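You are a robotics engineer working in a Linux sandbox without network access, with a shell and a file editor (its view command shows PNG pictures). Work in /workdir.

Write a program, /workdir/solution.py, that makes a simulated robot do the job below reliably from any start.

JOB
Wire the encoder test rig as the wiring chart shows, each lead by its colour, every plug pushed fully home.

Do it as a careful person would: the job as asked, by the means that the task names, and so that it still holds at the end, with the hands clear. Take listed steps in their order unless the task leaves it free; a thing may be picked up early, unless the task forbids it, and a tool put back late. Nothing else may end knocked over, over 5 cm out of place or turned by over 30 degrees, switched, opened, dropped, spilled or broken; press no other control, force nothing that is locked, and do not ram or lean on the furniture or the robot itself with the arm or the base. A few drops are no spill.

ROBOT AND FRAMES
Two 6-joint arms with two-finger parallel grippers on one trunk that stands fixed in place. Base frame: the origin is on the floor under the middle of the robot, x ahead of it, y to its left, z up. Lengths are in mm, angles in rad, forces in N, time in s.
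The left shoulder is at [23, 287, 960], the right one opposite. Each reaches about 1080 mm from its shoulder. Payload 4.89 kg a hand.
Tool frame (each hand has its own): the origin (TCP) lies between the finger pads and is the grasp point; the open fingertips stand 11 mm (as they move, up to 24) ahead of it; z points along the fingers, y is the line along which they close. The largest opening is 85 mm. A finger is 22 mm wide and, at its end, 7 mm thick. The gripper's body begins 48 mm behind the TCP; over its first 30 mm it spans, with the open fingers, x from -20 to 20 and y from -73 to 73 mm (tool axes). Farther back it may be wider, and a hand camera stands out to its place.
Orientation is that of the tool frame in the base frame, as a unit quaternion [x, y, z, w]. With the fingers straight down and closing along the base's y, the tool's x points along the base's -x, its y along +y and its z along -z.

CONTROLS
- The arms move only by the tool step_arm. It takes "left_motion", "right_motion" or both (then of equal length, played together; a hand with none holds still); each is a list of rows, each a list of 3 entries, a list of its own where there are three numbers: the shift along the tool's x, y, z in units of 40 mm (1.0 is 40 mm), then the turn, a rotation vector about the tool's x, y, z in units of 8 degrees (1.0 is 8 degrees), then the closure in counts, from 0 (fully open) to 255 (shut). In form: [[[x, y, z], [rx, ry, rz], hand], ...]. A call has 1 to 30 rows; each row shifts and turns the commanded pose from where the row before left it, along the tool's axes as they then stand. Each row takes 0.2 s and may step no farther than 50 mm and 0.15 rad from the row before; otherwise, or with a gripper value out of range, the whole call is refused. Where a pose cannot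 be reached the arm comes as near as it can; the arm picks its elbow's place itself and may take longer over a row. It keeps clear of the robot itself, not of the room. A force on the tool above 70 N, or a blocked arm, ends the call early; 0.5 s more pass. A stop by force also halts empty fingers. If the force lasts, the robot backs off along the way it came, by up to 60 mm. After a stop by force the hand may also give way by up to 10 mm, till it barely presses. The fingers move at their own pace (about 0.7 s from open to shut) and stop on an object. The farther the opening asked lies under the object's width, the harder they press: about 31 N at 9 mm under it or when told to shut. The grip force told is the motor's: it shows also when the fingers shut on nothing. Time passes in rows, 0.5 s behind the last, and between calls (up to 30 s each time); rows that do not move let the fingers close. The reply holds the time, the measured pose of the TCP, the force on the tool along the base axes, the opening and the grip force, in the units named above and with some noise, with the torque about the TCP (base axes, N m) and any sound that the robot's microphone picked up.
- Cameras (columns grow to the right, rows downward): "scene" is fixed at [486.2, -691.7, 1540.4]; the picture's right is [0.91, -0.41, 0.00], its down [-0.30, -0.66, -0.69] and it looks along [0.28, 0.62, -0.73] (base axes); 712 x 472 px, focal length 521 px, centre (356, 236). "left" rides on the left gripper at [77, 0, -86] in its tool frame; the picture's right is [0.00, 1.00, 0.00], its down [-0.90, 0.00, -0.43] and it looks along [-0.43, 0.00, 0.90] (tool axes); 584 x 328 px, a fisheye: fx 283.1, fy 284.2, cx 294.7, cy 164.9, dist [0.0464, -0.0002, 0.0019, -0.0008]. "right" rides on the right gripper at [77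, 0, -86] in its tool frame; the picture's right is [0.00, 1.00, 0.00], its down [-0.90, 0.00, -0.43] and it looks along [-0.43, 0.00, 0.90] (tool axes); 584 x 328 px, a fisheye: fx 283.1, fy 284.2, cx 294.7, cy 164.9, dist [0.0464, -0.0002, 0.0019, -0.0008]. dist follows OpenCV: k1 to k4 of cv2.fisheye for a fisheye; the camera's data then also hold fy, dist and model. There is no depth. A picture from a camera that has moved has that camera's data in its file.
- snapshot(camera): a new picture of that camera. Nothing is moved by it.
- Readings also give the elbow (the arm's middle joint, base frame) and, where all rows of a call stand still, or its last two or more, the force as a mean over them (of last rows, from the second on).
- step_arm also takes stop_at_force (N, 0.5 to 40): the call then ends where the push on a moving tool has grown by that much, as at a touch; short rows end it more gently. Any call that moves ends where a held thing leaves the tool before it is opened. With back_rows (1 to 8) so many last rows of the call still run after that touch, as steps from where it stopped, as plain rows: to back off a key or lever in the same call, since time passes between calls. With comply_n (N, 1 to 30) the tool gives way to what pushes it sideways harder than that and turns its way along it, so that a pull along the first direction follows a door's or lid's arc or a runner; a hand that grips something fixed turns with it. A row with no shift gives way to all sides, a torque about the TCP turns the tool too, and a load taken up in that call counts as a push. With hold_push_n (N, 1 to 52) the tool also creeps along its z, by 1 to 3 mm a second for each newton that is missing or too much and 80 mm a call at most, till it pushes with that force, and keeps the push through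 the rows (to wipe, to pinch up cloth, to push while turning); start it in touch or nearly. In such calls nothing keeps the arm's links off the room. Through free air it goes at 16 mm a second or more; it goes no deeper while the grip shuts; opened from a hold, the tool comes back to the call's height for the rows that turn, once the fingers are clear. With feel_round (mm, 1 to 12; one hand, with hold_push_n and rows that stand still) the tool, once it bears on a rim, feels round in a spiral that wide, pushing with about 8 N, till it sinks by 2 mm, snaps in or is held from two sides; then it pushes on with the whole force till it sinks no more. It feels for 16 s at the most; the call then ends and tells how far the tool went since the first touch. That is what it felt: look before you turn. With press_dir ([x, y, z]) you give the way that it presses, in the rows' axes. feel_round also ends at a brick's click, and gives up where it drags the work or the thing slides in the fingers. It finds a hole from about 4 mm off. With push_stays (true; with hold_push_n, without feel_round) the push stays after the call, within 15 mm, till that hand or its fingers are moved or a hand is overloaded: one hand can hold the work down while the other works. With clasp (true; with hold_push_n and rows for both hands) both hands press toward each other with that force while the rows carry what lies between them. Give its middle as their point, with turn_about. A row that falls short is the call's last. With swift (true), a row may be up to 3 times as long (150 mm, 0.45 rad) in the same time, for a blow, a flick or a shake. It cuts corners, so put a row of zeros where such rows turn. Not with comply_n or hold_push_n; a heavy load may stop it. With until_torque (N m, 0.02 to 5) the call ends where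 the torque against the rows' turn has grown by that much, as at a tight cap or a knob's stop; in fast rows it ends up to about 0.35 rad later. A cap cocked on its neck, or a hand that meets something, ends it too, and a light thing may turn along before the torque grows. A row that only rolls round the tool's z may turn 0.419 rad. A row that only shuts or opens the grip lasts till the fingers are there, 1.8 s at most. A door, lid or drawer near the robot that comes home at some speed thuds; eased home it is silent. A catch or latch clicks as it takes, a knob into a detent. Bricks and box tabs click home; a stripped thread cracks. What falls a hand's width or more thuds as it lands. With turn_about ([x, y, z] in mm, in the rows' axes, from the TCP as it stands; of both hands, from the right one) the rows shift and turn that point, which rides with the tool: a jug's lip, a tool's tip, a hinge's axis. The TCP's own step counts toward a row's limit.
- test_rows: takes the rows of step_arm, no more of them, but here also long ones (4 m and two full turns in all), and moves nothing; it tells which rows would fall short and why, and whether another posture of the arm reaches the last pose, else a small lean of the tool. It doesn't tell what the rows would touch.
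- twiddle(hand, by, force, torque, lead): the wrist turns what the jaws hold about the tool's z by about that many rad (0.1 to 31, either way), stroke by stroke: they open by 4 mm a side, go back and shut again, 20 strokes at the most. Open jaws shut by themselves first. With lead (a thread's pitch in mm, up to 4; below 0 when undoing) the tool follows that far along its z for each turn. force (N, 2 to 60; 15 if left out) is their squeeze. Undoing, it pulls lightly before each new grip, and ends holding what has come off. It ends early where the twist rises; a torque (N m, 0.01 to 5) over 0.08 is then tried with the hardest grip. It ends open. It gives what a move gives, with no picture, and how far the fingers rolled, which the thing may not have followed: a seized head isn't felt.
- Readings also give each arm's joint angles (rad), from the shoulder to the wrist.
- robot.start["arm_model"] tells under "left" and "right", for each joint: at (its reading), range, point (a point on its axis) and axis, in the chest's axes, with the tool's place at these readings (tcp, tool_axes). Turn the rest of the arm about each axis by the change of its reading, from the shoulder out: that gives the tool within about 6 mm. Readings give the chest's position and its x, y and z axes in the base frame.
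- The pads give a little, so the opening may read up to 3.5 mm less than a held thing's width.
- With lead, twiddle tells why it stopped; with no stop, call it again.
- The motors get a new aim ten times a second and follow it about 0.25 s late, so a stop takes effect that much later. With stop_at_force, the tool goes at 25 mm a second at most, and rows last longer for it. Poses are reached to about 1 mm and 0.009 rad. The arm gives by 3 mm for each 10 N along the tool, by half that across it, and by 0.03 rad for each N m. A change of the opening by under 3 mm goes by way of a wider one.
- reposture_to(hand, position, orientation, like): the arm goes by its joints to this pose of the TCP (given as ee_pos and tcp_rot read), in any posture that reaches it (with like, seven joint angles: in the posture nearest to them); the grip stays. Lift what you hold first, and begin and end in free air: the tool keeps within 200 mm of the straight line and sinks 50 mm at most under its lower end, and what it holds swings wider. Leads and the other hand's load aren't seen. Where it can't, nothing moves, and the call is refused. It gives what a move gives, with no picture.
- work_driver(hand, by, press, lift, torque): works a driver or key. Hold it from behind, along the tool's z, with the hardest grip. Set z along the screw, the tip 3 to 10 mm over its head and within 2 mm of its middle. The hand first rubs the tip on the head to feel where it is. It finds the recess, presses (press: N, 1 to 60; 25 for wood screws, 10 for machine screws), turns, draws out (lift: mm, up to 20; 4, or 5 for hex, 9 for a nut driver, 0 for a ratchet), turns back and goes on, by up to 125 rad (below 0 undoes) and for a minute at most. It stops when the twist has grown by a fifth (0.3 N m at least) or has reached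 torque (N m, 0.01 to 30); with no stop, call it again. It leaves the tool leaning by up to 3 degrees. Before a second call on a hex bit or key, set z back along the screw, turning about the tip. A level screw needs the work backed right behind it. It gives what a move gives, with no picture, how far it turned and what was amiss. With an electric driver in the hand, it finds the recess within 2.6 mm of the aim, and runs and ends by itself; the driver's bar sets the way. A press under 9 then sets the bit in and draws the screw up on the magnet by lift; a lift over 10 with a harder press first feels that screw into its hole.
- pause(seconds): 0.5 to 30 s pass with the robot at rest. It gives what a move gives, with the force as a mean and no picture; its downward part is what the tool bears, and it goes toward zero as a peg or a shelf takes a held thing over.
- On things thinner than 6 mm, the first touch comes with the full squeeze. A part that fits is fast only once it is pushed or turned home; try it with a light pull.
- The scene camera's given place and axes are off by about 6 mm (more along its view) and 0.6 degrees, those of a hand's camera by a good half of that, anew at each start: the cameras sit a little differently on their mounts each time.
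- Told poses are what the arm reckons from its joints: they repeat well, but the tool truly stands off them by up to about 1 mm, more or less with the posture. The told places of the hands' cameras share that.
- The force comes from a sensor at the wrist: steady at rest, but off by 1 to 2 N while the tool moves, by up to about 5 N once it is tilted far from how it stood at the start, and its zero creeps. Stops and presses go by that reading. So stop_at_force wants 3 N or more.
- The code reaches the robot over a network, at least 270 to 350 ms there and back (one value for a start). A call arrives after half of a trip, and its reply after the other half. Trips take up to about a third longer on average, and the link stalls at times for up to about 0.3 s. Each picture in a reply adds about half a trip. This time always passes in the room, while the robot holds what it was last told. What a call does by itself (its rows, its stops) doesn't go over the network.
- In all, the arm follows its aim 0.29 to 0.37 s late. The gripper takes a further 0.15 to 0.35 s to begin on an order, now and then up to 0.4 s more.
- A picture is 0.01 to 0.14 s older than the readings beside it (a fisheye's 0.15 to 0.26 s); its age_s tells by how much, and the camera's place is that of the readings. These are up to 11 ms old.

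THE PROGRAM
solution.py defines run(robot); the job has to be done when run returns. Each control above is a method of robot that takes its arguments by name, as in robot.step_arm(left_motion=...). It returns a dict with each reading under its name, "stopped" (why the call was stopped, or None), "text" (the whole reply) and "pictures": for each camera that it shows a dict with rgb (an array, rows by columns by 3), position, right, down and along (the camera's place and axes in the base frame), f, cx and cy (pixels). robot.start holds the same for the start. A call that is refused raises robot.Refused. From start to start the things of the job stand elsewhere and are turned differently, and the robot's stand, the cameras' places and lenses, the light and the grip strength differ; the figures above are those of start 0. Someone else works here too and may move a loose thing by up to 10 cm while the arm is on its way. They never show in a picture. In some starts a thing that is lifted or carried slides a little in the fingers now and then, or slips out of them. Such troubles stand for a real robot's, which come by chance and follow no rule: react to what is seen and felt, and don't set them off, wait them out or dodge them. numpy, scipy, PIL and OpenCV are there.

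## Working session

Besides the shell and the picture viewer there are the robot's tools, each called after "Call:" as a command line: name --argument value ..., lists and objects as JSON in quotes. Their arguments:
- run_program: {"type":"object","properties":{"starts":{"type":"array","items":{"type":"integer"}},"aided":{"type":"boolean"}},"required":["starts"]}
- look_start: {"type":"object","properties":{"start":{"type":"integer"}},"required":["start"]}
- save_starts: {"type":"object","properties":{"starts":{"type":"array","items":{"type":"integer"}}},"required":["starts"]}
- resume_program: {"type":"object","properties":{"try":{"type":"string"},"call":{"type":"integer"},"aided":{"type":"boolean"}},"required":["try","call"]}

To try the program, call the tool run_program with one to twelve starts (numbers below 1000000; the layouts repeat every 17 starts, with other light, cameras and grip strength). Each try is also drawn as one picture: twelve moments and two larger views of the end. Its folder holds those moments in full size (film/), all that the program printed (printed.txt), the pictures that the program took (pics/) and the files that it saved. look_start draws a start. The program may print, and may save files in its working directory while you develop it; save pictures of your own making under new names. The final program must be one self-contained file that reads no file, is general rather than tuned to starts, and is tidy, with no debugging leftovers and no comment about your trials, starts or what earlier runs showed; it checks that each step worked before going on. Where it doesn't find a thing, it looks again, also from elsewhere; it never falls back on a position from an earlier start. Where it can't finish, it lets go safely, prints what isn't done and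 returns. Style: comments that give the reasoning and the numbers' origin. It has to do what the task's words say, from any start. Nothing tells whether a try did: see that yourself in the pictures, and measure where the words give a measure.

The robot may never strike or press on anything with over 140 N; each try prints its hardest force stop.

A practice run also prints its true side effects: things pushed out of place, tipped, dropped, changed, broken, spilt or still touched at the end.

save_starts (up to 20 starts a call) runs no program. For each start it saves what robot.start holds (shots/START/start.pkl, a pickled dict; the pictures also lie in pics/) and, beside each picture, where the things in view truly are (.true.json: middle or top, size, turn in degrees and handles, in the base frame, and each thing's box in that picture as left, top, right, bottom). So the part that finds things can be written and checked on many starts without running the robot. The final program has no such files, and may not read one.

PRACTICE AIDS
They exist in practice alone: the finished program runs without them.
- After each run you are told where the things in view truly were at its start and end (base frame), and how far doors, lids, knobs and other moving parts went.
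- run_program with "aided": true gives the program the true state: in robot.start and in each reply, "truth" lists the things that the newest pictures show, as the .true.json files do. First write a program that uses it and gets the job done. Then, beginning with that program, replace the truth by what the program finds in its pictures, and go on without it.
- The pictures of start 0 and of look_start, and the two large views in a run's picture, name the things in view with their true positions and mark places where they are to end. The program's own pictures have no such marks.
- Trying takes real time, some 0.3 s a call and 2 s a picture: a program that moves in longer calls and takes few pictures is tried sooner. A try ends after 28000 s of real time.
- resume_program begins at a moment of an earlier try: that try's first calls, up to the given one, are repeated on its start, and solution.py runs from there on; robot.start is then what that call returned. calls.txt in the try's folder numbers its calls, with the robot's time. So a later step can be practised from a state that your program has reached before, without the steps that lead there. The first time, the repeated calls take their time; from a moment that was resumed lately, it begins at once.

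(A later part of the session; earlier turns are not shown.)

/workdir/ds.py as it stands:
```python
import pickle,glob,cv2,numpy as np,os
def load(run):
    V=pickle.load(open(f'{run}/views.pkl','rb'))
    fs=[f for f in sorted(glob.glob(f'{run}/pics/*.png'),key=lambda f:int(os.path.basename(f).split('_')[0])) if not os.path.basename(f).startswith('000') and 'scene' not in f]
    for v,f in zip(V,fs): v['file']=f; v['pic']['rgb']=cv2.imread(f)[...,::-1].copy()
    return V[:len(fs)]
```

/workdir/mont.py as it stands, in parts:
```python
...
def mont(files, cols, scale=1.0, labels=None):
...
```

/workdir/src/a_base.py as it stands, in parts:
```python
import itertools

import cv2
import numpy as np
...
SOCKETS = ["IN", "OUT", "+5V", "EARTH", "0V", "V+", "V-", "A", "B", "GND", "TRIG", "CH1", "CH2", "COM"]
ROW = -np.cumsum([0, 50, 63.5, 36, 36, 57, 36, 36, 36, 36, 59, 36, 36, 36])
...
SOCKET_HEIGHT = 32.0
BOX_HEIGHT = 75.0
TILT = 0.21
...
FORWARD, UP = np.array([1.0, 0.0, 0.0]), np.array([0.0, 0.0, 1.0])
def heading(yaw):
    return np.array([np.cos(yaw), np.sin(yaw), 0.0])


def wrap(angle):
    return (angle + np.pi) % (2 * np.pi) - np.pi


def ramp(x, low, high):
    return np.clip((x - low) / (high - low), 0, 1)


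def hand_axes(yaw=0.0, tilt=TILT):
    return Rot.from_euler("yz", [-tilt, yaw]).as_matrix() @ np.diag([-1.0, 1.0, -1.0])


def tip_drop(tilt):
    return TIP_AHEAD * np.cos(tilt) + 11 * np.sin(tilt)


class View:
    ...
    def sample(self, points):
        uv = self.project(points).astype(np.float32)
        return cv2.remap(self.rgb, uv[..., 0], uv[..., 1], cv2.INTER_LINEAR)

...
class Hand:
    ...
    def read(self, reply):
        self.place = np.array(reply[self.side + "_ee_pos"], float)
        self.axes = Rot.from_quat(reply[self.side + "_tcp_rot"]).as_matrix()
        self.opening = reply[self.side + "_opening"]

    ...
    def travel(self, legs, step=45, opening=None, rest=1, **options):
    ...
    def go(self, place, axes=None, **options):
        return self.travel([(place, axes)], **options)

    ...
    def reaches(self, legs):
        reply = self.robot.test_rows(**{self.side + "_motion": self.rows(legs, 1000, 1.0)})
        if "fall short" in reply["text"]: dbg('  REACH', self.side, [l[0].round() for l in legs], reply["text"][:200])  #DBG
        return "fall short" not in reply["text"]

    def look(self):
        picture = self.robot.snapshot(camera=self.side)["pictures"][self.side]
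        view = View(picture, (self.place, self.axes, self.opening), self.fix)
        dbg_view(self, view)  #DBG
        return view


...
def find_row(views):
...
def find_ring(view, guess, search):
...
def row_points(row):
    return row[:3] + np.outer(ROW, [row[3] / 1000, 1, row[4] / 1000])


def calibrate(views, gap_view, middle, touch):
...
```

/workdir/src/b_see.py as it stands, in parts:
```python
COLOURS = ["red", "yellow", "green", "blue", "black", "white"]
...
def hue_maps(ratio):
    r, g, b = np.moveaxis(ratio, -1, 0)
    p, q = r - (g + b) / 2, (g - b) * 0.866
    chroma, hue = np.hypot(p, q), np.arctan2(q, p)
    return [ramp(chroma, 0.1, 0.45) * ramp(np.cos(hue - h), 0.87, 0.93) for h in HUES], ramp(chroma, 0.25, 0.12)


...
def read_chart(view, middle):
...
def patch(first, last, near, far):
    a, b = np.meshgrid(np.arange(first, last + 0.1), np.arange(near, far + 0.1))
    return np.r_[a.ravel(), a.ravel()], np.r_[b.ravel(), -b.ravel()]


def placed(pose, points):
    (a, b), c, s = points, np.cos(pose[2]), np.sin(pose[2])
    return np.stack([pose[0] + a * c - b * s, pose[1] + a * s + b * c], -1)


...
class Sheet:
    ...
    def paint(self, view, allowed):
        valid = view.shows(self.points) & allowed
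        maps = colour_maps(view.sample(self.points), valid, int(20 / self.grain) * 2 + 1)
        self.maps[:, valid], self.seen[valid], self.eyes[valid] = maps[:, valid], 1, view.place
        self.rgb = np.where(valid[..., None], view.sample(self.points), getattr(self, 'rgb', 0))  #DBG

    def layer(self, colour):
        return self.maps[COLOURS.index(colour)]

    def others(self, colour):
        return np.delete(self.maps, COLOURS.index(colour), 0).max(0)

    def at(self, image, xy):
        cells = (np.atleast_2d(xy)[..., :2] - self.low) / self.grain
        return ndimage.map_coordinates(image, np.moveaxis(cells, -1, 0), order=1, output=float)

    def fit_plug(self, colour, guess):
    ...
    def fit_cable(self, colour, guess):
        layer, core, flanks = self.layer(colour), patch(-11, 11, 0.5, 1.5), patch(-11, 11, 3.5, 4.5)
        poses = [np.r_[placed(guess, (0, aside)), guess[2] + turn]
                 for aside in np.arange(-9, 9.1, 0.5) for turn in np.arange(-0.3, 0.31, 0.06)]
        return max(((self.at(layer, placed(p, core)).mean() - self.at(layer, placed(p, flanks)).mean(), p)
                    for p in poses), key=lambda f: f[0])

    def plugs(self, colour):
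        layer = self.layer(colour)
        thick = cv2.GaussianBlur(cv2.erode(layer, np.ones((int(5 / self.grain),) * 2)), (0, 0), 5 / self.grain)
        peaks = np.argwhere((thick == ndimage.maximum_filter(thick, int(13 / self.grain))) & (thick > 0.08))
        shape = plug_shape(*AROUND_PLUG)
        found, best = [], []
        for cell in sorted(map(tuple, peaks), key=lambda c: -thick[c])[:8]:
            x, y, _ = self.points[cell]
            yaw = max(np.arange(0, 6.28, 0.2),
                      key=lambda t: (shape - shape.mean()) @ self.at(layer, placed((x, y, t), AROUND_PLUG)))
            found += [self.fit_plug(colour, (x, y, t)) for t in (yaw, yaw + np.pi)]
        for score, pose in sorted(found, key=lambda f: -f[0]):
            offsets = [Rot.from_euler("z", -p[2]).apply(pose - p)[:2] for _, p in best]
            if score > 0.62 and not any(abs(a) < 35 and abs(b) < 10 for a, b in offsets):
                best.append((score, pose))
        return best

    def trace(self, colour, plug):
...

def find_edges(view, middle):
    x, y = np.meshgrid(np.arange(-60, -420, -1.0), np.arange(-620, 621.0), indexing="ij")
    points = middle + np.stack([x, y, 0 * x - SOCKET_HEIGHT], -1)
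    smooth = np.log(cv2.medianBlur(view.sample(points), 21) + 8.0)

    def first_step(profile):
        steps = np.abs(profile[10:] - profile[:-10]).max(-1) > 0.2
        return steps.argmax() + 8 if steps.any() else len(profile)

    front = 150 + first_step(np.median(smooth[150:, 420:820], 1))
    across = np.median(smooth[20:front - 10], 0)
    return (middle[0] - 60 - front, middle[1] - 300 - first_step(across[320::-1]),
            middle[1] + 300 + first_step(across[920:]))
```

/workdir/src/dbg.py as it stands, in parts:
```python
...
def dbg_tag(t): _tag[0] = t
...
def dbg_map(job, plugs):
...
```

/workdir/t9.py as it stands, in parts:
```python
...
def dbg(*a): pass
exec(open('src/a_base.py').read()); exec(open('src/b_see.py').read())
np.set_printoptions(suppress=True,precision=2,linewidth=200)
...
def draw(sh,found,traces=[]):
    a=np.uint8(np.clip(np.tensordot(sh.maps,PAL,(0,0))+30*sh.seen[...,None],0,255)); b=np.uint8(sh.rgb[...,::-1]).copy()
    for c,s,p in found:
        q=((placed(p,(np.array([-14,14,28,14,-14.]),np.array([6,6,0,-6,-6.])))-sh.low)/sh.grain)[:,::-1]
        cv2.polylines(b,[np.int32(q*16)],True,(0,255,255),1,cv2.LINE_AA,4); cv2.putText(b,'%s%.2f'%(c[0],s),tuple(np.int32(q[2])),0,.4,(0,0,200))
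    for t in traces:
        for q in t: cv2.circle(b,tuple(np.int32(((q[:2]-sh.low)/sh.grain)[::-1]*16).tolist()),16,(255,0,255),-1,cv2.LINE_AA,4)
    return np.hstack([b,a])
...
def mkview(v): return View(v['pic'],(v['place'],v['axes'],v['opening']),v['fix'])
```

View /workdir/v/a.png

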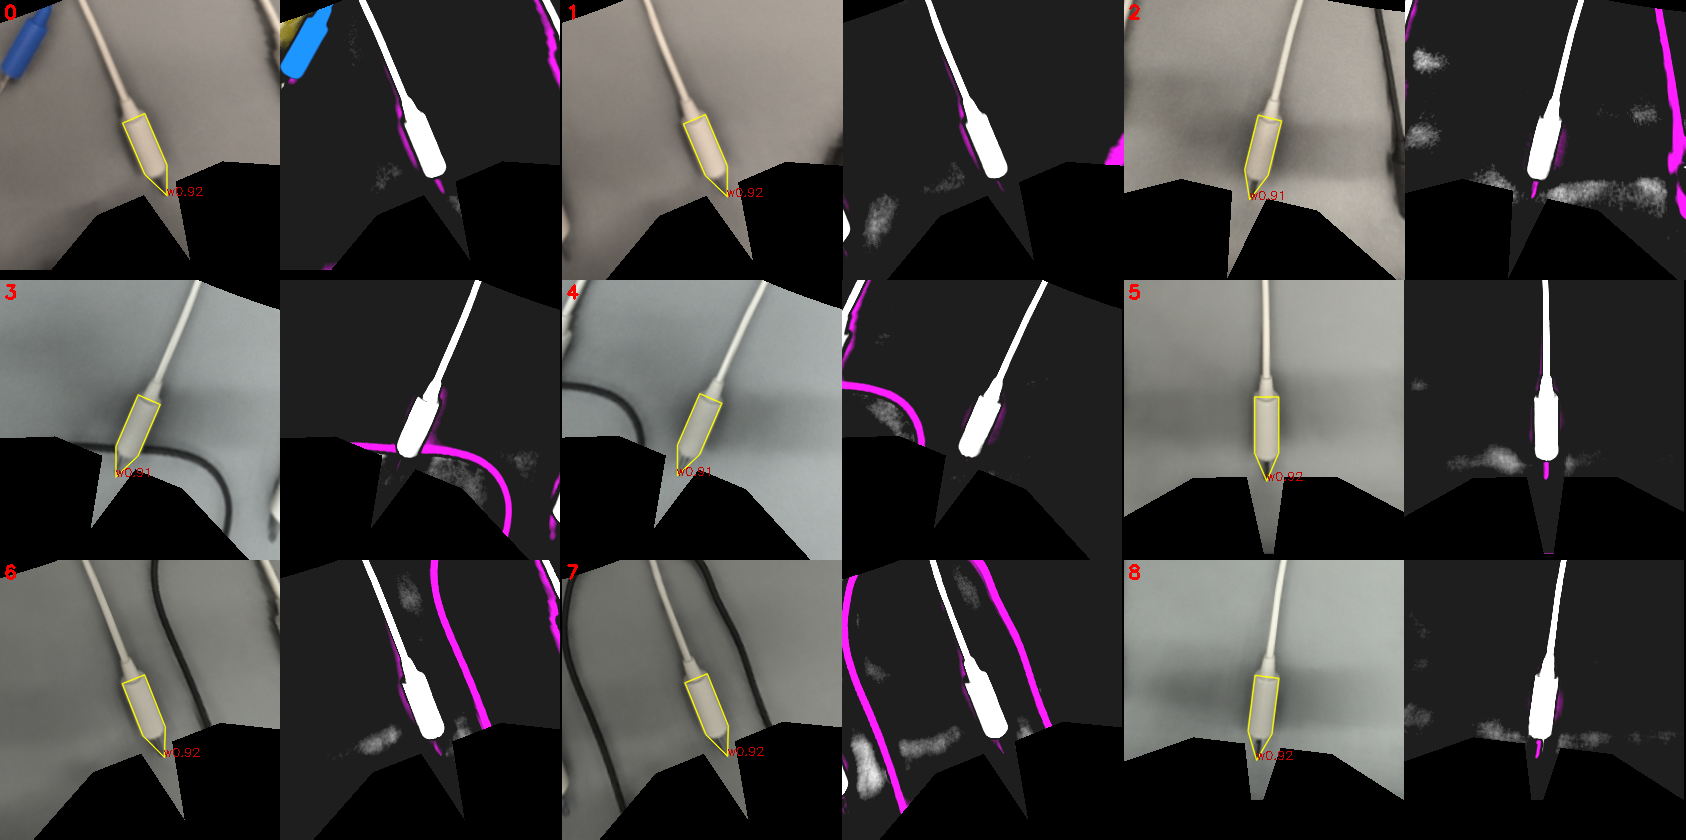

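```bash
cd /workdir; python3 - <<'E'
s=open('src/b_see.py').read()
i=s.index('def find_edges')
s=s[:i]+'''def find_edge(view, middle):
    x, y = np.meshgrid(np.arange(-200, -420, -1.0), np.arange(-150, 150, 3.0), indexing="ij")
    points = np.stack([middle[0] + x, view.place[1] + y, 0 * x + middle[2] - SOCKET_HEIGHT], -1)
    profile = np.log(np.median(view.sample(points), 1) + 8)
    return points[(np.abs(profile[8:] - profile[:-8]).max(-1) > 0.2).argmax() + 7, 0, 0]


'''
s=s.replace("ramp(chroma, 0.1, 0.45)","ramp(chroma, 0.1, 0.35)")
s=s.replace('''    def plugs(self, colour):''','''    def blockers(self, colour, pose, grip):
        near, wide = (placed(pose, patch(-13, 11, start, grip.opening / 2 + 8.5)) for start in (0.5, grip.width / 2 + 5))
        return {c for c in COLOURS if (self.at(self.layer(c), wide if c == colour else near) > 0.65).sum() > 8}

    def plugs(self, colour):''')
open('src/b_see.py','w').write(s)
s=open('src/a_base.py').read()
s=s.replace("import itertools\n","import itertools\nfrom collections import Counter, namedtuple\n")
open('src/a_base.py','w').write(s)
E
cat > src/c_job.py <<'E'
Grip = namedtuple("Grip", "tilt opening width")
TO_INSERT = Grip(TILT, 17.5, 12.0)
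BY_BODY = Grip(0.0, 17.5, 12.0)
BY_CABLE = Grip(0.0, 11.0, 4.0)
STRIP = 205.0
OUTLINE = np.array([[-45.0, -30, -14, 0, 14, 28], [0] * 6])


class Plug:
    def __init__(self, sheet, colour, pose):
        self.colour, self.pose, self.y = colour, pose, pose[1]
        self.cable = sheet.trace(colour, pose)
        self.blockers = sheet.blockers(colour, pose, TO_INSERT)
        self.free = not self.blockers
        path = ndimage.zoom(np.vstack([pose, self.cable])[:, :2], (5, 1), order=1)
        own = sheet.at(sheet.layer(colour), path)
        cover = {c: sheet.at(sheet.layer(c), path) - own for c in COLOURS}
        self.under = {c: int(np.argmax(v > 0.35) / 5) for c, v in cover.items() if v.max() > 0.35}


class Job:
    def __init__(self, robot):
        self.hands = [Hand(robot, "left"), Hand(robot, "right")]
        self.active = None
        self.wiring = None
        self.seated = set()
        self.tries = Counter()
        self.spoilt = []

    # ---- Moving about

    def rest(self, hand):
        legs = [(np.r_[hand.place[:2], max(hand.place[2], 900)], None),
                (np.array([520.0, hand.sign * 450, 1000]), hand_axes(0, 0))]
        hand.travel(legs, rest=0)

    def approach(self, hand, place, axes, opening):
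        if self.active is not hand:
            self.rest(self.hands[hand is self.hands[0]])
            self.active = hand
        clear = self.table + 115
        if hand.place[2] < clear - 10:
            hand.go(np.r_[hand.place[:2], clear], rest=0)
        legs = [(np.r_[place[:2], clear], axes)] if place[2] < clear else []
        hand.travel(legs + [(np.array(place, float), axes)], opening=opening, rest=2)

    def hands_for(self, y):
        favour = 50 * self.active.sign if self.active else 0
        return self.hands if y + favour > 0 else self.hands[::-1]

    def depth(self, point):
        return self.middle[0] - point[0]

    def socket_y(self, j):
        return self.middle[1] + ROW[j]

    def clears_boxes(self, pose, grip):
        corners = [(x, y, z) for s in (1, -1) for x, y, z in
                   [(11, s * 18, 24), (-11, s * 18, 24), (-16, s * 40, -25), (16, s * 62, -52), (-16, s * 62, -52),
                    (100, s * 30, -66)]]
        points = self.grip_place(pose, grip, self.table) + np.array(corners) @ hand_axes(pose[2], grip.tilt).T
        return np.all((points[:, 0] < self.middle[0] - 6) | (points[:, 2] > self.table + BOX_HEIGHT + 12))

    @staticmethod
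    def grip_place(pose, grip, table):
        back = (tip_drop(grip.tilt) - 6) * np.tan(grip.tilt) + 3
        return np.r_[pose[:2], table + tip_drop(grip.tilt)] - back * heading(pose[2])

    # ---- Surveying

    def survey(self):
        views = []
        for x, y, tilt in [(600, 200, 0.35), (560, 230, 0.55), (680, 200, 0.25)]:
            for hand in self.hands:
                hand.go(np.array([x, hand.sign * y, 1000.0]), hand_axes(0, tilt), opening=85, rest=2)
                views.append(hand.look())
            self.middle = find_row(views)
            if self.middle is not None:
                break
        else:
            return "the instruments were not found"
        self.table = self.middle[2] - SOCKET_HEIGHT
        self.sheet = None
        for hand in self.hands:
            if not any(self.gauge(hand, n) for n in range(3)):
                return "the %s camera could not be matched to the sockets" % hand.side
            self.middle, self.table = hand.sockets.mean(0), hand.table
            for back, aside, tilt in [(90, 30, 1.0), (120, 0, 0.9), (70, 60, 1.1)]:
                if self.wiring is None:
                    dbg_tag('chart')  #DBG
                    self.approach(hand, self.middle + [-back, hand.sign * aside, 230], hand_axes(0, tilt), 85)
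                    self.wiring = read_chart(hand.look(), self.middle)
            self.overview(self.middle[1] + hand.sign * 200, hand)
        return None if self.wiring else "the wiring chart could not be read"

    def gauge(self, hand, attempt):
        dbg_tag('cal')  #DBG
        centre = self.middle + [0, hand.sign * (130 + 20 * attempt), 0]
        views = []
        for offset, yaw, tilt in [((-150, 0, 130), 0, 0.3), ((-70, 80, 85), 0, TILT), ((-70, -80, 85), 0, TILT),
                                  ((-70, 0, 85), 0.7, TILT), ((-70, 0, 85), -0.7, TILT), ((-90, 0, 85), 0, 0.7),
                                  ((-80, 0, 85), 0, -0.1)]:
            self.approach(hand, centre + offset, hand_axes(yaw, tilt), 85)
            views.append(hand.look())
        sheet = Sheet(centre[:2] - [130, 150], centre[:2] + [-5, 150], self.table + 4, 1.0)
        for view in views[::-1]:
            sheet.paint(view, True)
        room = ndimage.distance_transform_edt((sheet.maps.max(0) < 0.65) & (sheet.seen > 0))
        spots = [centre + [-d, y, 0] for d in (35, 60, 90) for y in range(-100, 101, 10)]
        spot = max(spots, key=lambda p: min(sheet.at(room, p)[0], 28) - np.linalg.norm(p - centre) / 40)
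        self.approach(hand, spot + 25 * UP, hand_axes(), 13)
        touched = not hand.go(spot - 20 * UP, step=3, stop_at_force=4)
        touch = hand.place - tip_drop(TILT) * UP
        hand.go(hand.place + 20 * UP, rest=2)
        dbg_tag('gap')  #DBG
        state = calibrate(views, hand.look(), self.middle, touch) if touched else None
        if state is None or abs(touch[2] - self.table) > 6 - 3.5 * (self.sheet is not None) + attempt:
            return False
        hand.fix, hand.sockets, hand.table = state[:6], row_points(state[6:]), touch[2]
        return True

    def overview(self, y, hand=None, offset=(-130, 0, 275), tilt=-0.12):
        hand = hand or self.hands_for(y)[0]
        dbg_tag('top')  #DBG
        self.approach(hand, np.array([self.middle[0], y, self.table]) + offset, hand_axes(0, tilt), 85)
        view = hand.look()
        if self.sheet is None:
            self.edge = find_edge(view, self.middle)
            dbg('edge', self.middle[0] - self.edge)  #DBG
            self.sheet = Sheet((self.edge + 5, self.middle[1] - 540), self.middle[:2] + [-6, 540], self.table + 6, 1.0)
        aside = np.abs(self.sheet.points[..., 1] - y)
        self.sheet.paint(view, (aside < 300) | ((aside < 380) & (self.sheet.seen == 0)))
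        self.viewed = y

    def loose_plugs(self):
        leads = {}
        for colour, sockets in self.wiring.items():
            wanted = len(set(sockets) - self.seated)
            poses = [p for _, p in self.sheet.plugs(colour) if abs(p[1] - self.middle[1]) < 450 and not any(
                self.depth(p) < 35 and abs(p[1] - self.socket_y(j)) < 30 for j in self.seated & set(sockets))] if wanted else []
            leads[colour] = sorted((Plug(self.sheet, colour, p) for p in poses[:wanted]), key=lambda p: -p.y)
            for plug in leads[colour]:
                plug.free &= not self.is_spoilt(plug.pose)
        dbg_map(self, sum(leads.values(), []))  #DBG
        return {c: plugs for c, plugs in leads.items() if set(self.wiring[c]) - self.seated}

    def is_spoilt(self, pose):
        return any(np.linalg.norm(pose[:2] - p[:2]) < 9 for p in self.spoilt)

    def search(self, colour):
        y = np.mean([self.socket_y(j) for j in self.wiring[colour]])
        n = self.tries["search", colour] = self.tries["search", colour] + 1
        dbg('SEARCH', colour, n)  #DBG
        if n % 3 == 1:
            self.overview(y, offset=(-30, 0, 190), tilt=0)
        else:
            for aside in ((-250, 250, 0) if n % 3 == 2 else (330, 110, -110, -330)):
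                self.overview(self.middle[1] + aside, offset=(-130 - 15 * (n % 2), 0, 250))

    # ---- Planning

    def first_end(self, colour, plugs):
        free = [j for j in self.wiring[colour] if j not in self.seated]
        if len(plugs) == 1:
            return plugs[0], min(free, key=lambda j: abs(self.socket_y(j) - plugs[0].y))
        options = []
        for plug, other, j, side in zip(plugs, plugs[::-1], free, (1, -1)):
            aside = side * (self.socket_y(j) - other.y)
            if aside > 40 and np.hypot(aside, self.depth(other.pose) - 37) < 280:
                options.append((abs(aside - 130) + 300 * (not plug.free), j, plug))
        return min(options)[:0:-1] if options else None

    def stepping(self, colour, plugs):
        ys = [self.socket_y(j) for j in self.wiring[colour]]
        return (plugs[0], ys[1] + 125) if sum(ys) > plugs[0].y + plugs[1].y else (plugs[1], ys[0] - 125)

    def in_front(self, plugs):
        return any(self.depth(p.pose) < 178 for p in plugs)

    def hinders(self, colour, plugs, other, others):
        if not self.in_front(others) or self.tries["draw", other] >= 5:
            return False
        high, low = (self.socket_y(j) for j in self.wiring[colour])
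        points = np.vstack([np.vstack([placed(p.pose, OUTLINE[:, :5]), p.cable[:, :2]]) for p in others])
        inside = (points[:, 1] > low - 20) & (points[:, 1] < high + 20)
        return (np.any(inside & (self.middle[0] - points[:, 0] < 192 - 0.29 * (high - low)))
                or any(other in p.under or other in p.blockers for p in plugs))

    def next_lead(self, leads):
        started = [c for c in leads if set(self.wiring[c]) & self.seated]
        hindered = {(a, b) for a, b in itertools.permutations(leads, 2) if self.hinders(a, leads[a], b, leads[b])}
        drawing = {c: 1 + 0.6 * any(p.under for p in leads[c]) for c in leads}
        awkward, way = Counter(), {}
        for a, plugs in leads.items():
            way[a] = abs(np.mean([p.y for p in plugs]) - np.mean([self.socket_y(j) for j in self.wiring[a]]))
            for b in set(leads) - {a}:
                awkward[a, b] += 2 * any(b in p.blockers or p.under.get(b, 99) < 10 for p in plugs) * (not self.in_front(leads[b]))
                if len(plugs) == 2 and way[a] > 100:
                    plug, y = self.stepping(a, plugs)
                    awkward[a, b] += 0.7 * any(min(y, plug.y) - 30 < p.y < max(y, plug.y) + 30 for p in leads[b])

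        def cost(order):
            pairs = list(itertools.combinations(order, 2))
            return (sum(drawing[b] for b in {b for a, b in pairs if (a, b) in hindered})
                    + sum(awkward[pair] for pair in pairs)
                    + sum(n * (10 * (c in started) + 0.3 * (c == self.current) - way[c] / 2000 - 3 * (self.tries["fail", c] // 4))
                          for n, c in enumerate(order)))

        order = min(itertools.permutations(leads), key=cost)
        dbg('  order', order, round(cost(order), 2), sorted(hindered))  #DBG
        return order[0], [b for b in order if (order[0], b) in hindered]

    def work_on(self, colour, obstacles, leads):
        everything = sum(leads.values(), [])
        for plug in everything:
            if plug.pose[0] < self.edge + 35 and self.tries["rescue", plug.colour] < 3:
                self.tries["rescue", plug.colour] += 1
                return self.shift(plug, leads, plug.y)
        if obstacles:
            other = min(obstacles, key=lambda c: sum(b in p.under for p in leads[c] for b in obstacles))
            return self.draw_back(max(leads[other], key=lambda p: p.pose[0]), leads)
        plugs = leads[colour]
        wired = {c for c, js in self.wiring.items() if set(js) & self.seated} - {colour}
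        for plug in plugs:
            if wired & set(plug.under) and self.in_front([plug]) and self.tries["draw", colour] < 6:
                return self.draw_back(plug, leads)
        choice = self.first_end(colour, plugs)
        if choice is None:
            plug, y = self.stepping(colour, plugs)
            return self.shift(plug, leads, y)
        plug, j = choice
        if plug.free and self.clears_boxes(plug.pose, TO_INSERT):
            place = self.grip_place(plug.pose, TO_INSERT, self.table)
            for hand in self.hands_for((plug.y + self.socket_y(j)) / 2):
                if hand.reaches([(place + 90 * UP, hand_axes(plug.pose[2])), (place, None),
                                 (hand.sockets[j] + [-15, 0, 20], hand_axes())]):
                    return self.connect(hand, plug, j)
        return self.shift(plug, leads, plug.y + np.clip(self.socket_y(j) - plug.y, -50, 50), stay=True)

    # ---- Moving leads on the bench

    def crowding(self, colour):
        room = ndimage.distance_transform_edt(self.sheet.others(colour) < 0.6)
        return lambda pose: (26 - self.sheet.at(room, np.maximum(placed(pose, OUTLINE), self.sheet.low))).clip(0) @ [0.3, 0.6, 1, 1, 1, 0.4]

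    def pinches(self, plug):
        own = self.sheet.at(self.sheet.layer(plug.colour), plug.cable)
        return [k for k, pose in enumerate(plug.cable)
                if 4 <= k < len(own) - 2 and own[k - 2:k + 3].min() > 0.4 and pose[0] > self.edge + 18
                and abs(wrap(plug.cable[k + 2, 2] - plug.cable[k - 2, 2])) < 0.8
                and not self.is_spoilt(pose) and self.clears_boxes(self.easy(pose), BY_CABLE)
                and not self.sheet.blockers(plug.colour, pose, BY_CABLE)]

    @staticmethod
    def easy(pose, turn=0.0):
        return np.r_[pose[:2], wrap(2 * pose[2] + turn) / 2 - turn / 2]

    def draw_back(self, plug, leads):
        colour = plug.colour
        self.tries["draw", colour] += 1
        plugs, pinches = leads[colour], self.pinches(plug)
        if not pinches:
            return self.shift(plug, leads, plug.y, pinching=False)
        best = 29 if len(plugs) == 2 else max([3, *plug.under.values()]) + 4
        k = min(pinches, key=lambda k: abs(k - best))
        moved = plugs if k >= 20 else [plug]
        distance = max(STRIP - self.depth(plug.pose), 25)
        for other in plugs:
            distance = min(distance, (other.pose[0] - self.edge - 45) / (1 if other in moved else 0.35))
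        distance = max(distance, 15)
        crowding = self.crowding(colour)
        towards = np.sign(np.mean([self.socket_y(j) for j in self.wiring[colour]]) - np.mean([p.y for p in plugs]))
        ys = np.concatenate([p.cable[:, 1] for p in moved])

        def in_wake(aside):
            return [p for c in leads if c != colour for p in leads[c] if p.pose[0] < plug.pose[0]
                    and ys.min() + min(aside, 0) - 12 < p.y < ys.max() + max(aside, 0) + 12]

        aside = min(np.linspace(-0.5, 0.5, 11) * distance, key=lambda a: (
            sum(crowding(p.pose + [-distance, 0.8 * a, 0]) for p in moved) + 25 * len(in_wake(a)) - 0.15 * towards * a
            + 100 * any(abs(p.y + a - self.middle[1]) > max(380, abs(p.y - self.middle[1])) for p in moved)))
        allowed = min([distance] + [max(p.pose[0] - self.edge - 25, 20) for p in in_wake(aside)])
        dbg('DRAW', colour, plug.pose, 'k', k, 'by', distance, aside, allowed)  #DBG
        pose = self.easy(plug.cable[k])
        return self.transfer(colour, pose, BY_CABLE, pose + np.array([-distance, aside, 0]) * allowed / distance, 11)

    def shift(self, plug, leads, y, stay=False, pinching=True):
        colour = plug.colour
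        ends = [p.pose[:2] for p in leads[colour] if p is not plug]
        anchor = [(self.middle[0] - 14, self.socket_y(j)) for j in self.wiring[colour] if j in self.seated]
        partner = np.array((ends + anchor + [plug.pose[:2]])[0])
        if plug.free and self.clears_boxes(self.easy(plug.pose), BY_BODY):
            grip, held = BY_BODY, plug.pose
        else:
            pinches = self.pinches(plug) if pinching else []
            if not pinches:
                self.spoilt.clear()
                return self.nudge(plug)
            if pinches[0] > 12 and self.in_front([plug]):
                return self.draw_back(plug, leads)
            grip, held = BY_CABLE, plug.cable[pinches[0]]
        crowding = self.crowding(colour)
        wish = np.array([self.middle[0] - (np.clip(self.depth(plug.pose), 110, STRIP) if stay else STRIP - 5), y])
        side = np.sign(plug.y - partner[1])

        def pose_at(d, y):
            return np.array([self.middle[0] - d, y, np.clip((y - partner[1]) / 400, -0.7, 0.7)])

        def cost(pose):
            span = np.linalg.norm(pose[:2] - partner)
            return (crowding(pose) + 0.1 * abs(pose[0] - wish[0]) + 0.25 * abs(pose[1] - wish[1])
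                    + max(0, span - (255 if anchor else 400)) * 3 + max(0, 45 - side * (pose[1] - partner[1]))
                    + max(0, abs(pose[1] - self.middle[1]) - 380) * 3
                    + 40 * (stay and np.linalg.norm(pose[:2] - plug.pose[:2]) < 20))

        target = min((pose_at(d, y + dy) for d in range(90, 226, 15) for dy in range(-100, 101, 10)), key=cost)
        turn = wrap(target[2] - plug.pose[2])
        start = self.easy(held, turn)
        goal = np.r_[placed(np.r_[target[:2], turn], held[:2] - plug.pose[:2]), start[2] + turn]
        dbg('SHIFT', colour, plug.pose, 'to', target, 'wish', wish, grip, 'cost', cost(target))  #DBG
        return self.transfer(colour, start, grip, goal, 28, reverse=abs(wrap(start[2] - held[2])) > 1)

    def nudge(self, plug):
        dbg('NUDGE', plug.colour)  #DBG
        return False

    def transfer(self, colour, start, grip, goal, lift, reverse=False):
        place, target = (self.grip_place(p, grip, self.table) for p in (start, goal))
        for hand in self.hands_for((start[1] + goal[1]) / 2):
            if hand.reaches([(place + 90 * UP, hand_axes(start[2], 0)), (place, None), (target, hand_axes(goal[2], 0))]):
                break
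        else:
            self.spoilt.append(start)
            return False
        if self.grasp(hand, colour, start, grip, reverse) is None:
            return False
        level = hand.place[2]
        target[2] = level
        axes = hand_axes(goal[2], 0)
        hand.travel([(hand.place + lift * UP, None), (target + lift * UP, axes)], step=10, rest=0, stop_at_force=10)
        hand.go(np.r_[hand.place[:2], level + 0.5], step=4, rest=0, stop_at_force=4)
        self.release(hand, grip)
        self.spoilt.clear()
        return True

    def grasp(self, hand, colour, pose, grip, reverse=False):
        dbg_tag('near ' + colour)  #DBG
        self.approach(hand, self.grip_place(pose, grip, hand.table) + 68 * UP, hand_axes(pose[2], grip.tilt), grip.opening)
        sheet = Sheet(pose[:2] - 60, pose[:2] + 60, hand.table + grip.width / 2, 0.5)
        sheet.paint(hand.look(), (sheet.points[..., 0] < self.middle[0] - 4) & (sheet.points[..., 0] > self.edge + 4))
        flip = np.array([0, 0, np.pi * reverse])
        score, found = sheet.fit_cable(colour, pose) if grip is BY_CABLE else sheet.fit_plug(colour, pose + flip)
        found[2] = pose[2] + wrap(2 * (found[2] - pose[2])) / 2
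        blockers = sheet.blockers(colour, found, grip)
        dbg('  near', round(score, 2), found - pose, blockers)  #DBG
        if score < (0.4 if grip is BY_CABLE else 0.72) or np.linalg.norm(found[:2] - pose[:2]) > 15 or blockers:
            self.spoilt.append(pose)
            return None
        place = self.grip_place(found, grip, hand.table)
        hand.go(place + 22 * UP, hand_axes(found[2], grip.tilt))
        hand.travel([(place + 17 * UP, hand_axes(found[2], grip.tilt)), (place - 4 * UP, None)], step=3, stop_at_force=4)
        dbg('  touch', round(hand.place[2] - place[2], 2))  #DBG
        if hand.place[2] - place[2] < 1.5:
            hand.go(hand.place + 0.5 * UP, opening=0, rest=3)
            if grip.width - 3.2 < hand.opening < grip.width + 1.2:
                return hand.axes.T @ (np.r_[found[:2], hand.place[2] - 0.3 - tip_drop(grip.tilt) + 6] - hand.place) * [1, 0, 1]
        dbg('  BADGRIP', hand.opening)  #DBG
        self.spoilt.append(pose)
        self.release(hand, grip)
        return None

    def release(self, hand, grip):
        hand.grip(grip.opening + 1)
        hand.go(hand.place + 30 * UP, step=15, rest=0)

    # ---- Plugging in

    def connect(self, hand, plug, j):
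        dbg('CONNECT', plug.colour, SOCKETS[j], hand.side, plug.pose)  #DBG
        held = self.grasp(hand, plug.colour, plug.pose, TO_INSERT)
        if held is None:
            return False
        self.spoilt.clear()
        origin, origin_axes = hand.place, hand.axes
        mouth = hand.sockets[j] - 28 * FORWARD - hand_axes() @ held
        clear = np.array([max(origin[0], self.middle[0] - 160), origin[1], origin[2] + 40])
        arrived = hand.travel([(origin + 15 * UP, None), (clear, None), (mouth + [-28, 0, 28], hand_axes()),
                               (mouth - 6 * FORWARD, None)], step=12, rest=2, stop_at_force=10)
        if arrived and hand.opening > 10 and self.insert(hand, j, mouth):
            self.seated.add(j)
            self.release(hand, TO_INSERT)
            return True
        dbg('  FAILED', arrived, hand.opening)  #DBG
        if hand.opening > 10:
            hand.travel([(hand.place + [-25, 0, 20], None), (clear, origin_axes), (origin + 15 * UP, None)],
                        step=12, rest=0, stop_at_force=10)
            hand.go(np.r_[hand.place[:2], origin[2]], step=4, rest=0, stop_at_force=4)
        self.release(hand, TO_INSERT)
        return False

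    def insert(self, hand, j, mouth):
        dbg_tag('mouth')  #DBG
        view = hand.look()
        rings = [(s, find_ring(view, s, 4)) for s in hand.sockets if abs(s[1] - mouth[1]) < 125]
        errors = [ring[1] - s[1] for s, ring in rings if ring is not None]
        dbg('  rings', np.array(errors))  #DBG
        mouth = mouth + [0, np.median(errors) if errors else 0, 0]
        for dy, dz in [(0, 0), (0, 2), (0, -2), (1.8, 1), (-1.8, 1), (1.8, -1), (-1.8, -1), (0, 4)]:
            aim = mouth + [0, dy, dz]
            hand.go(aim - 4 * FORWARD, hand_axes(), step=6)
            hand.travel([(aim - 2.5 * FORWARD, hand_axes()), (aim + 24 * FORWARD, None)], step=3, stop_at_force=13)
            snapped = "snap" in hand.heard
            dbg('  depth', hand.place - mouth, snapped)  #DBG
            if hand.opening < 10:
                return False
            if hand.place[0] - mouth[0] > 4 or snapped:
                snapped |= self.push_home(hand)
                dbg('  depth2', hand.place - mouth, snapped)  #DBG
                if snapped or hand.place[0] - mouth[0] > 12:
                    return True
            hand.go(np.r_[mouth[0] - 4, hand.place[1:]], step=6, rest=0)
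        return False

    @staticmethod
    def push_home(hand):
        hand.go(hand.place + 14 * FORWARD, step=2, stop_at_force=15)
        return "snap" in hand.heard

    def inspect(self):
        good = True
        colours = {j: c for c, js in self.wiring.items() for j in js}
        for group in ([0, 1, 2], [3, 4, 5, 6], [7, 8, 9], [10, 11, 12, 13])[::self.active.sign]:
            y = np.mean([self.socket_y(j) for j in group])
            hand = self.hands_for(y)[0]
            dbg_tag('check')  #DBG
            self.approach(hand, np.array([self.middle[0] - 12, y, self.table + 135]), hand_axes(0, 0), 85)
            view = hand.look()
            sheet = Sheet((self.middle[0] - 90, y - 110), (self.middle[0], y + 110), hand.table + SOCKET_HEIGHT, 0.5)
            sheet.paint(view, sheet.points[..., 0] < self.middle[0] - 15)
            for j in self.seated.intersection(group):
                score, pose = sheet.fit_plug(colours[j], (hand.sockets[j][0] - 15, hand.sockets[j][1], 0))
                proud = hand.sockets[j][0] - 15 - pose[0]
                dbg('  check', SOCKETS[j], colours[j], round(score, 2), 'proud', round(proud, 2), 'aside', round(pose[1] - hand.sockets[j][1], 2), round(np.degrees(pose[2])))  #DBG
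        return good

    # ---- The whole job

    def wire(self):
        self.current = None
        for _ in range(60):
            leads = self.loose_plugs()
            lost = [c for c, plugs in leads.items() if len(plugs) < len(set(self.wiring[c]) - self.seated)
                    and self.tries["search", c] < 3]
            if lost:
                self.search(lost[0])
                continue
            leads = {c: plugs for c, plugs in leads.items() if plugs and self.tries["fail", c] < 12}
            if not leads:
                if self.inspect():
                    return
                continue
            self.current, obstacles = self.next_lead(leads)
            ys = [p.y for p in leads[self.current]] + [self.socket_y(j) for j in self.wiring[self.current]]
            centre = (min(ys) + max(ys)) / 2
            if abs(centre - self.viewed) < 110:
                if not self.work_on(self.current, obstacles, leads):
                    self.tries["fail", self.current] += 1
                if not set(self.wiring[self.current]) - self.seated:
                    centre = (centre + self.viewed) / 2
            self.overview(centre)

    def finish(self):
        for hand in self.hands:
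            self.rest(hand)


def run(robot):
    job = Job(robot)
    trouble = job.survey()
    if not trouble:
        job.wire()
        missing = ["%s in %s" % (c, SOCKETS[j]) for c, js in job.wiring.items() for j in js if j not in job.seated]
        trouble = missing and "these plugs are not home: " + ", ".join(missing)
    job.finish()
    print("Not done: " + trouble if trouble else "All twelve plugs are home.")
E
cat > build.sh <<'E'
#!/bin/sh
cd /workdir; cat src/a_base.py src/b_see.py src/dbg.py src/c_job.py > solution.py; python3 -m py_compile solution.py && python3 -m pyflakes solution.py 2>/dev/null; true
E
chmod +x build.sh; ./build.sh
cat > t11.py <<'E'
# offline: first planning decisions on the recorded top views
from t9 import *
import t9, itertools
from collections import Counter, namedtuple
G=t9.__dict__
def dbg(*a): print('   ',*a)
G['dbg']=dbg; G['dbg_tag']=lambda t:None; G['dbg_map']=lambda j,p: print('   ',[(q.colour,q.blockers,q.under) for q in p if q.blockers or q.under])
exec(open('src/c_job.py').read(),G)
ims=[]
for r in sorted(glob.glob('runs/010*')):
    V=ds.load(r); t=[v for v in V if v['tag']=='top'][:4]; M=t[0]['sockets'].mean(0)
    print(r[-4:]); t0=time.time()
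    j=G['Job'].__new__(G['Job']); j.middle=M; j.table=t[0]['table']; j.seated=set(); j.tries=Counter(); j.spoilt=[]; j.current=None; j.active=None
    j.wiring={'red': [0, 2], 'yellow': [1, 5], 'green': [7, 11], 'blue': [8, 12], 'black': [4, 6], 'white': [9, 13]}
    j.edge=find_edge(mkview(t[1]),M); j.sheet=Sheet((j.edge+5,M[1]-540),M[:2]+[-6,540],746,1.)
    for v in (t[0],t[2],t[1],t[3]): j.sheet.paint(mkview(v),np.abs(j.sheet.points[...,1]-v['place'][1])<260)
    leads=j.loose_plugs()
    c,o=j.next_lead(leads)
    j.transfer=lambda *a,**k: print('    transfer',a)
    j.hands=[type('H',(),dict(reaches=lambda s,l:True,sockets=t[0]['sockets']))()]*2
    j.connect=lambda h,p,s: print('    connect',p.colour,s)
    j.work_on(c,o,leads); print('    t',round(time.time()-t0,1),M[0]-j.edge)
    P=sum(leads.values(),[])
    ims.append(draw(j.sheet,[(p.colour,0,p.pose) for p in P],[p.cable for p in P])[:,50:1030])
cv2.imwrite('v/a.png',mont(ims,2,1))
E
python3 t11.py
```

```text
1702
    [('red', {'blue'}, {'yellow': 23, 'green': 24}), ('green', {'blue'}, {}), ('green', {'black', 'blue'}, {}), ('black', set(), {'green': 23}), ('white', set(), {'blue': 28}), ('white', set(), {'blue': 15})]
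      order ('red', 'black', 'white', 'green', 'yellow', 'blue') 3.24 [('black', 'green'), ('black', 'red'), ('blue', 'black'), ('blue', 'white'), ('green', 'black'), ('green', 'blue'), ('green', 'white'), ('red', 'blue'), ('red', 'green'), ('red', 'yellow'), ('white', 'black'), ('white', 'blue'), ('yellow', 'green'), ('yellow', 'red')]
    DRAW green [712.79  82.63   0.06] k 32 by 127.97272706568731 63.986363532843654 127.97272706568731
    transfer ('green', array([554.31,  44.34,   1.45]), Grip(tilt=0.0, opening=11.0, width=4.0), array([426.33, 108.33,   1.45]), 11)
    t 1.4 284.0
1704
    [('red', {'green'}, {'yellow': 3, 'green': 4}), ('green', {'black'}, {}), ('black', {'white'}, {}), ('black', {'white'}, {})]
      order ('white', 'green', 'red', 'black', 'blue', 'yellow') 1.43 [('black', 'green'), ('black', 'white'), ('blue', 'black'), ('blue', 'white'), ('green', 'black'), ('green', 'white'), ('red', 'green'), ('red', 'yellow'), ('white', 'black'), ('yellow', 'green'), ('yellow', 'red')]
    DRAW black [ 761.76 -117.09   -0.59] k 29 by 113.68314660607314 56.84157330303657 113.68314660607314
    transfer ('black', array([619.71, -52.75,   0.53]), Grip(tilt=0.0, opening=11.0, width=4.0), array([506.03,   4.09,   0.53]), 11)
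    t 1.2 284.0
1708
    [('green', {'black'}, {'red': 28, 'yellow': 28, 'black': 29})]
      order ('white', 'red', 'green', 'black', 'yellow', 'blue') 2.25 [('black', 'green'), ('black', 'red'), ('blue', 'black'), ('blue', 'white'), ('green', 'black'), ('green', 'red'), ('green', 'white'), ('green', 'yellow'), ('red', 'yellow'), ('white', 'black'), ('yellow', 'green'), ('yellow', 'red')]
    DRAW black [ 786.55 -181.8     0.16] k 29 by 152.26450116664512 30.452900233329032 152.26450116664512
    transfer ('black', array([ 631.02, -175.67,   -0.95]), Grip(tilt=0.0, opening=11.0, width=4.0), array([ 478.75, -145.22,   -0.95]), 11)
    t 1.3 284.0
1709
    [('yellow', {'blue'}, {}), ('green', {'black'}, {})]
      order ('red', 'white', 'green', 'black', 'blue', 'yellow') 0.14 [('black', 'green'), ('blue', 'black'), ('green', 'black'), ('white', 'black'), ('yellow', 'blue'), ('yellow', 'green'), ('yellow', 'red')]
    connect red 0
    t 1.3 283.0
1710
    [('green', {'black'}, {'black': 18})]
      order ('white', 'green', 'red', 'black', 'yellow', 'blue') 1.38 [('black', 'green'), ('black', 'red'), ('blue', 'black'), ('blue', 'green'), ('blue', 'white'), ('green', 'black'), ('green', 'white'), ('red', 'yellow'), ('white', 'black'), ('yellow', 'red')]
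    DRAW black [779.87  -3.91  -0.13] k 29 by 145.2182104165663 -29.043642083313255 145.2182104165663
    transfer ('black', array([624.95, -21.94,   0.96]), Grip(tilt=0.0, opening=11.0, width=4.0), array([479.73, -50.98,   0.96]), 11)
    t 1.4 284.0
1712
    [('green', {'black'}, {}), ('black', {'white'}, {}), ('black', set(), {'green': 24})]
      order ('white', 'black', 'green', 'yellow', 'red', 'blue') 0.6 [('black', 'green'), ('green', 'black'), ('red', 'yellow'), ('yellow', 'black'), ('yellow', 'green')]
    connect white 13
    t 1.4 284.0
1713
    [('green', {'black'}, {}), ('black', {'white'}, {}), ('white', {'black'}, {'black': 15})]
      order ('red', 'white', 'green', 'black', 'blue', 'yellow') 1.5 [('black', 'green'), ('black', 'white'), ('blue', 'black'), ('blue', 'white'), ('green', 'black'), ('green', 'white'), ('white', 'black'), ('white', 'blue'), ('yellow', 'green'), ('yellow', 'red')]
    connect red 0
    t 1.2 283.0
1716
    [('red', set(), {'green': 32}), ('red', set(), {'yellow': 11, 'green': 11, 'black': 10}), ('green', {'black'}, {'red': 30}), ('green', set(), {'red': 30}), ('black', {'white'}, {'green': 32}), ('black', {'white'}, {'green': 34})]
      order ('white', 'black', 'green', 'yellow', 'red', 'blue') 2.72 [('black', 'green'), ('black', 'red'), ('black', 'white'), ('blue', 'white'), ('green', 'black'), ('green', 'red'), ('green', 'white'), ('red', 'black'), ('red', 'green'), ('red', 'yellow'), ('yellow', 'black'), ('yellow', 'red')]
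    connect white 13
    t 1.4 284.0
```

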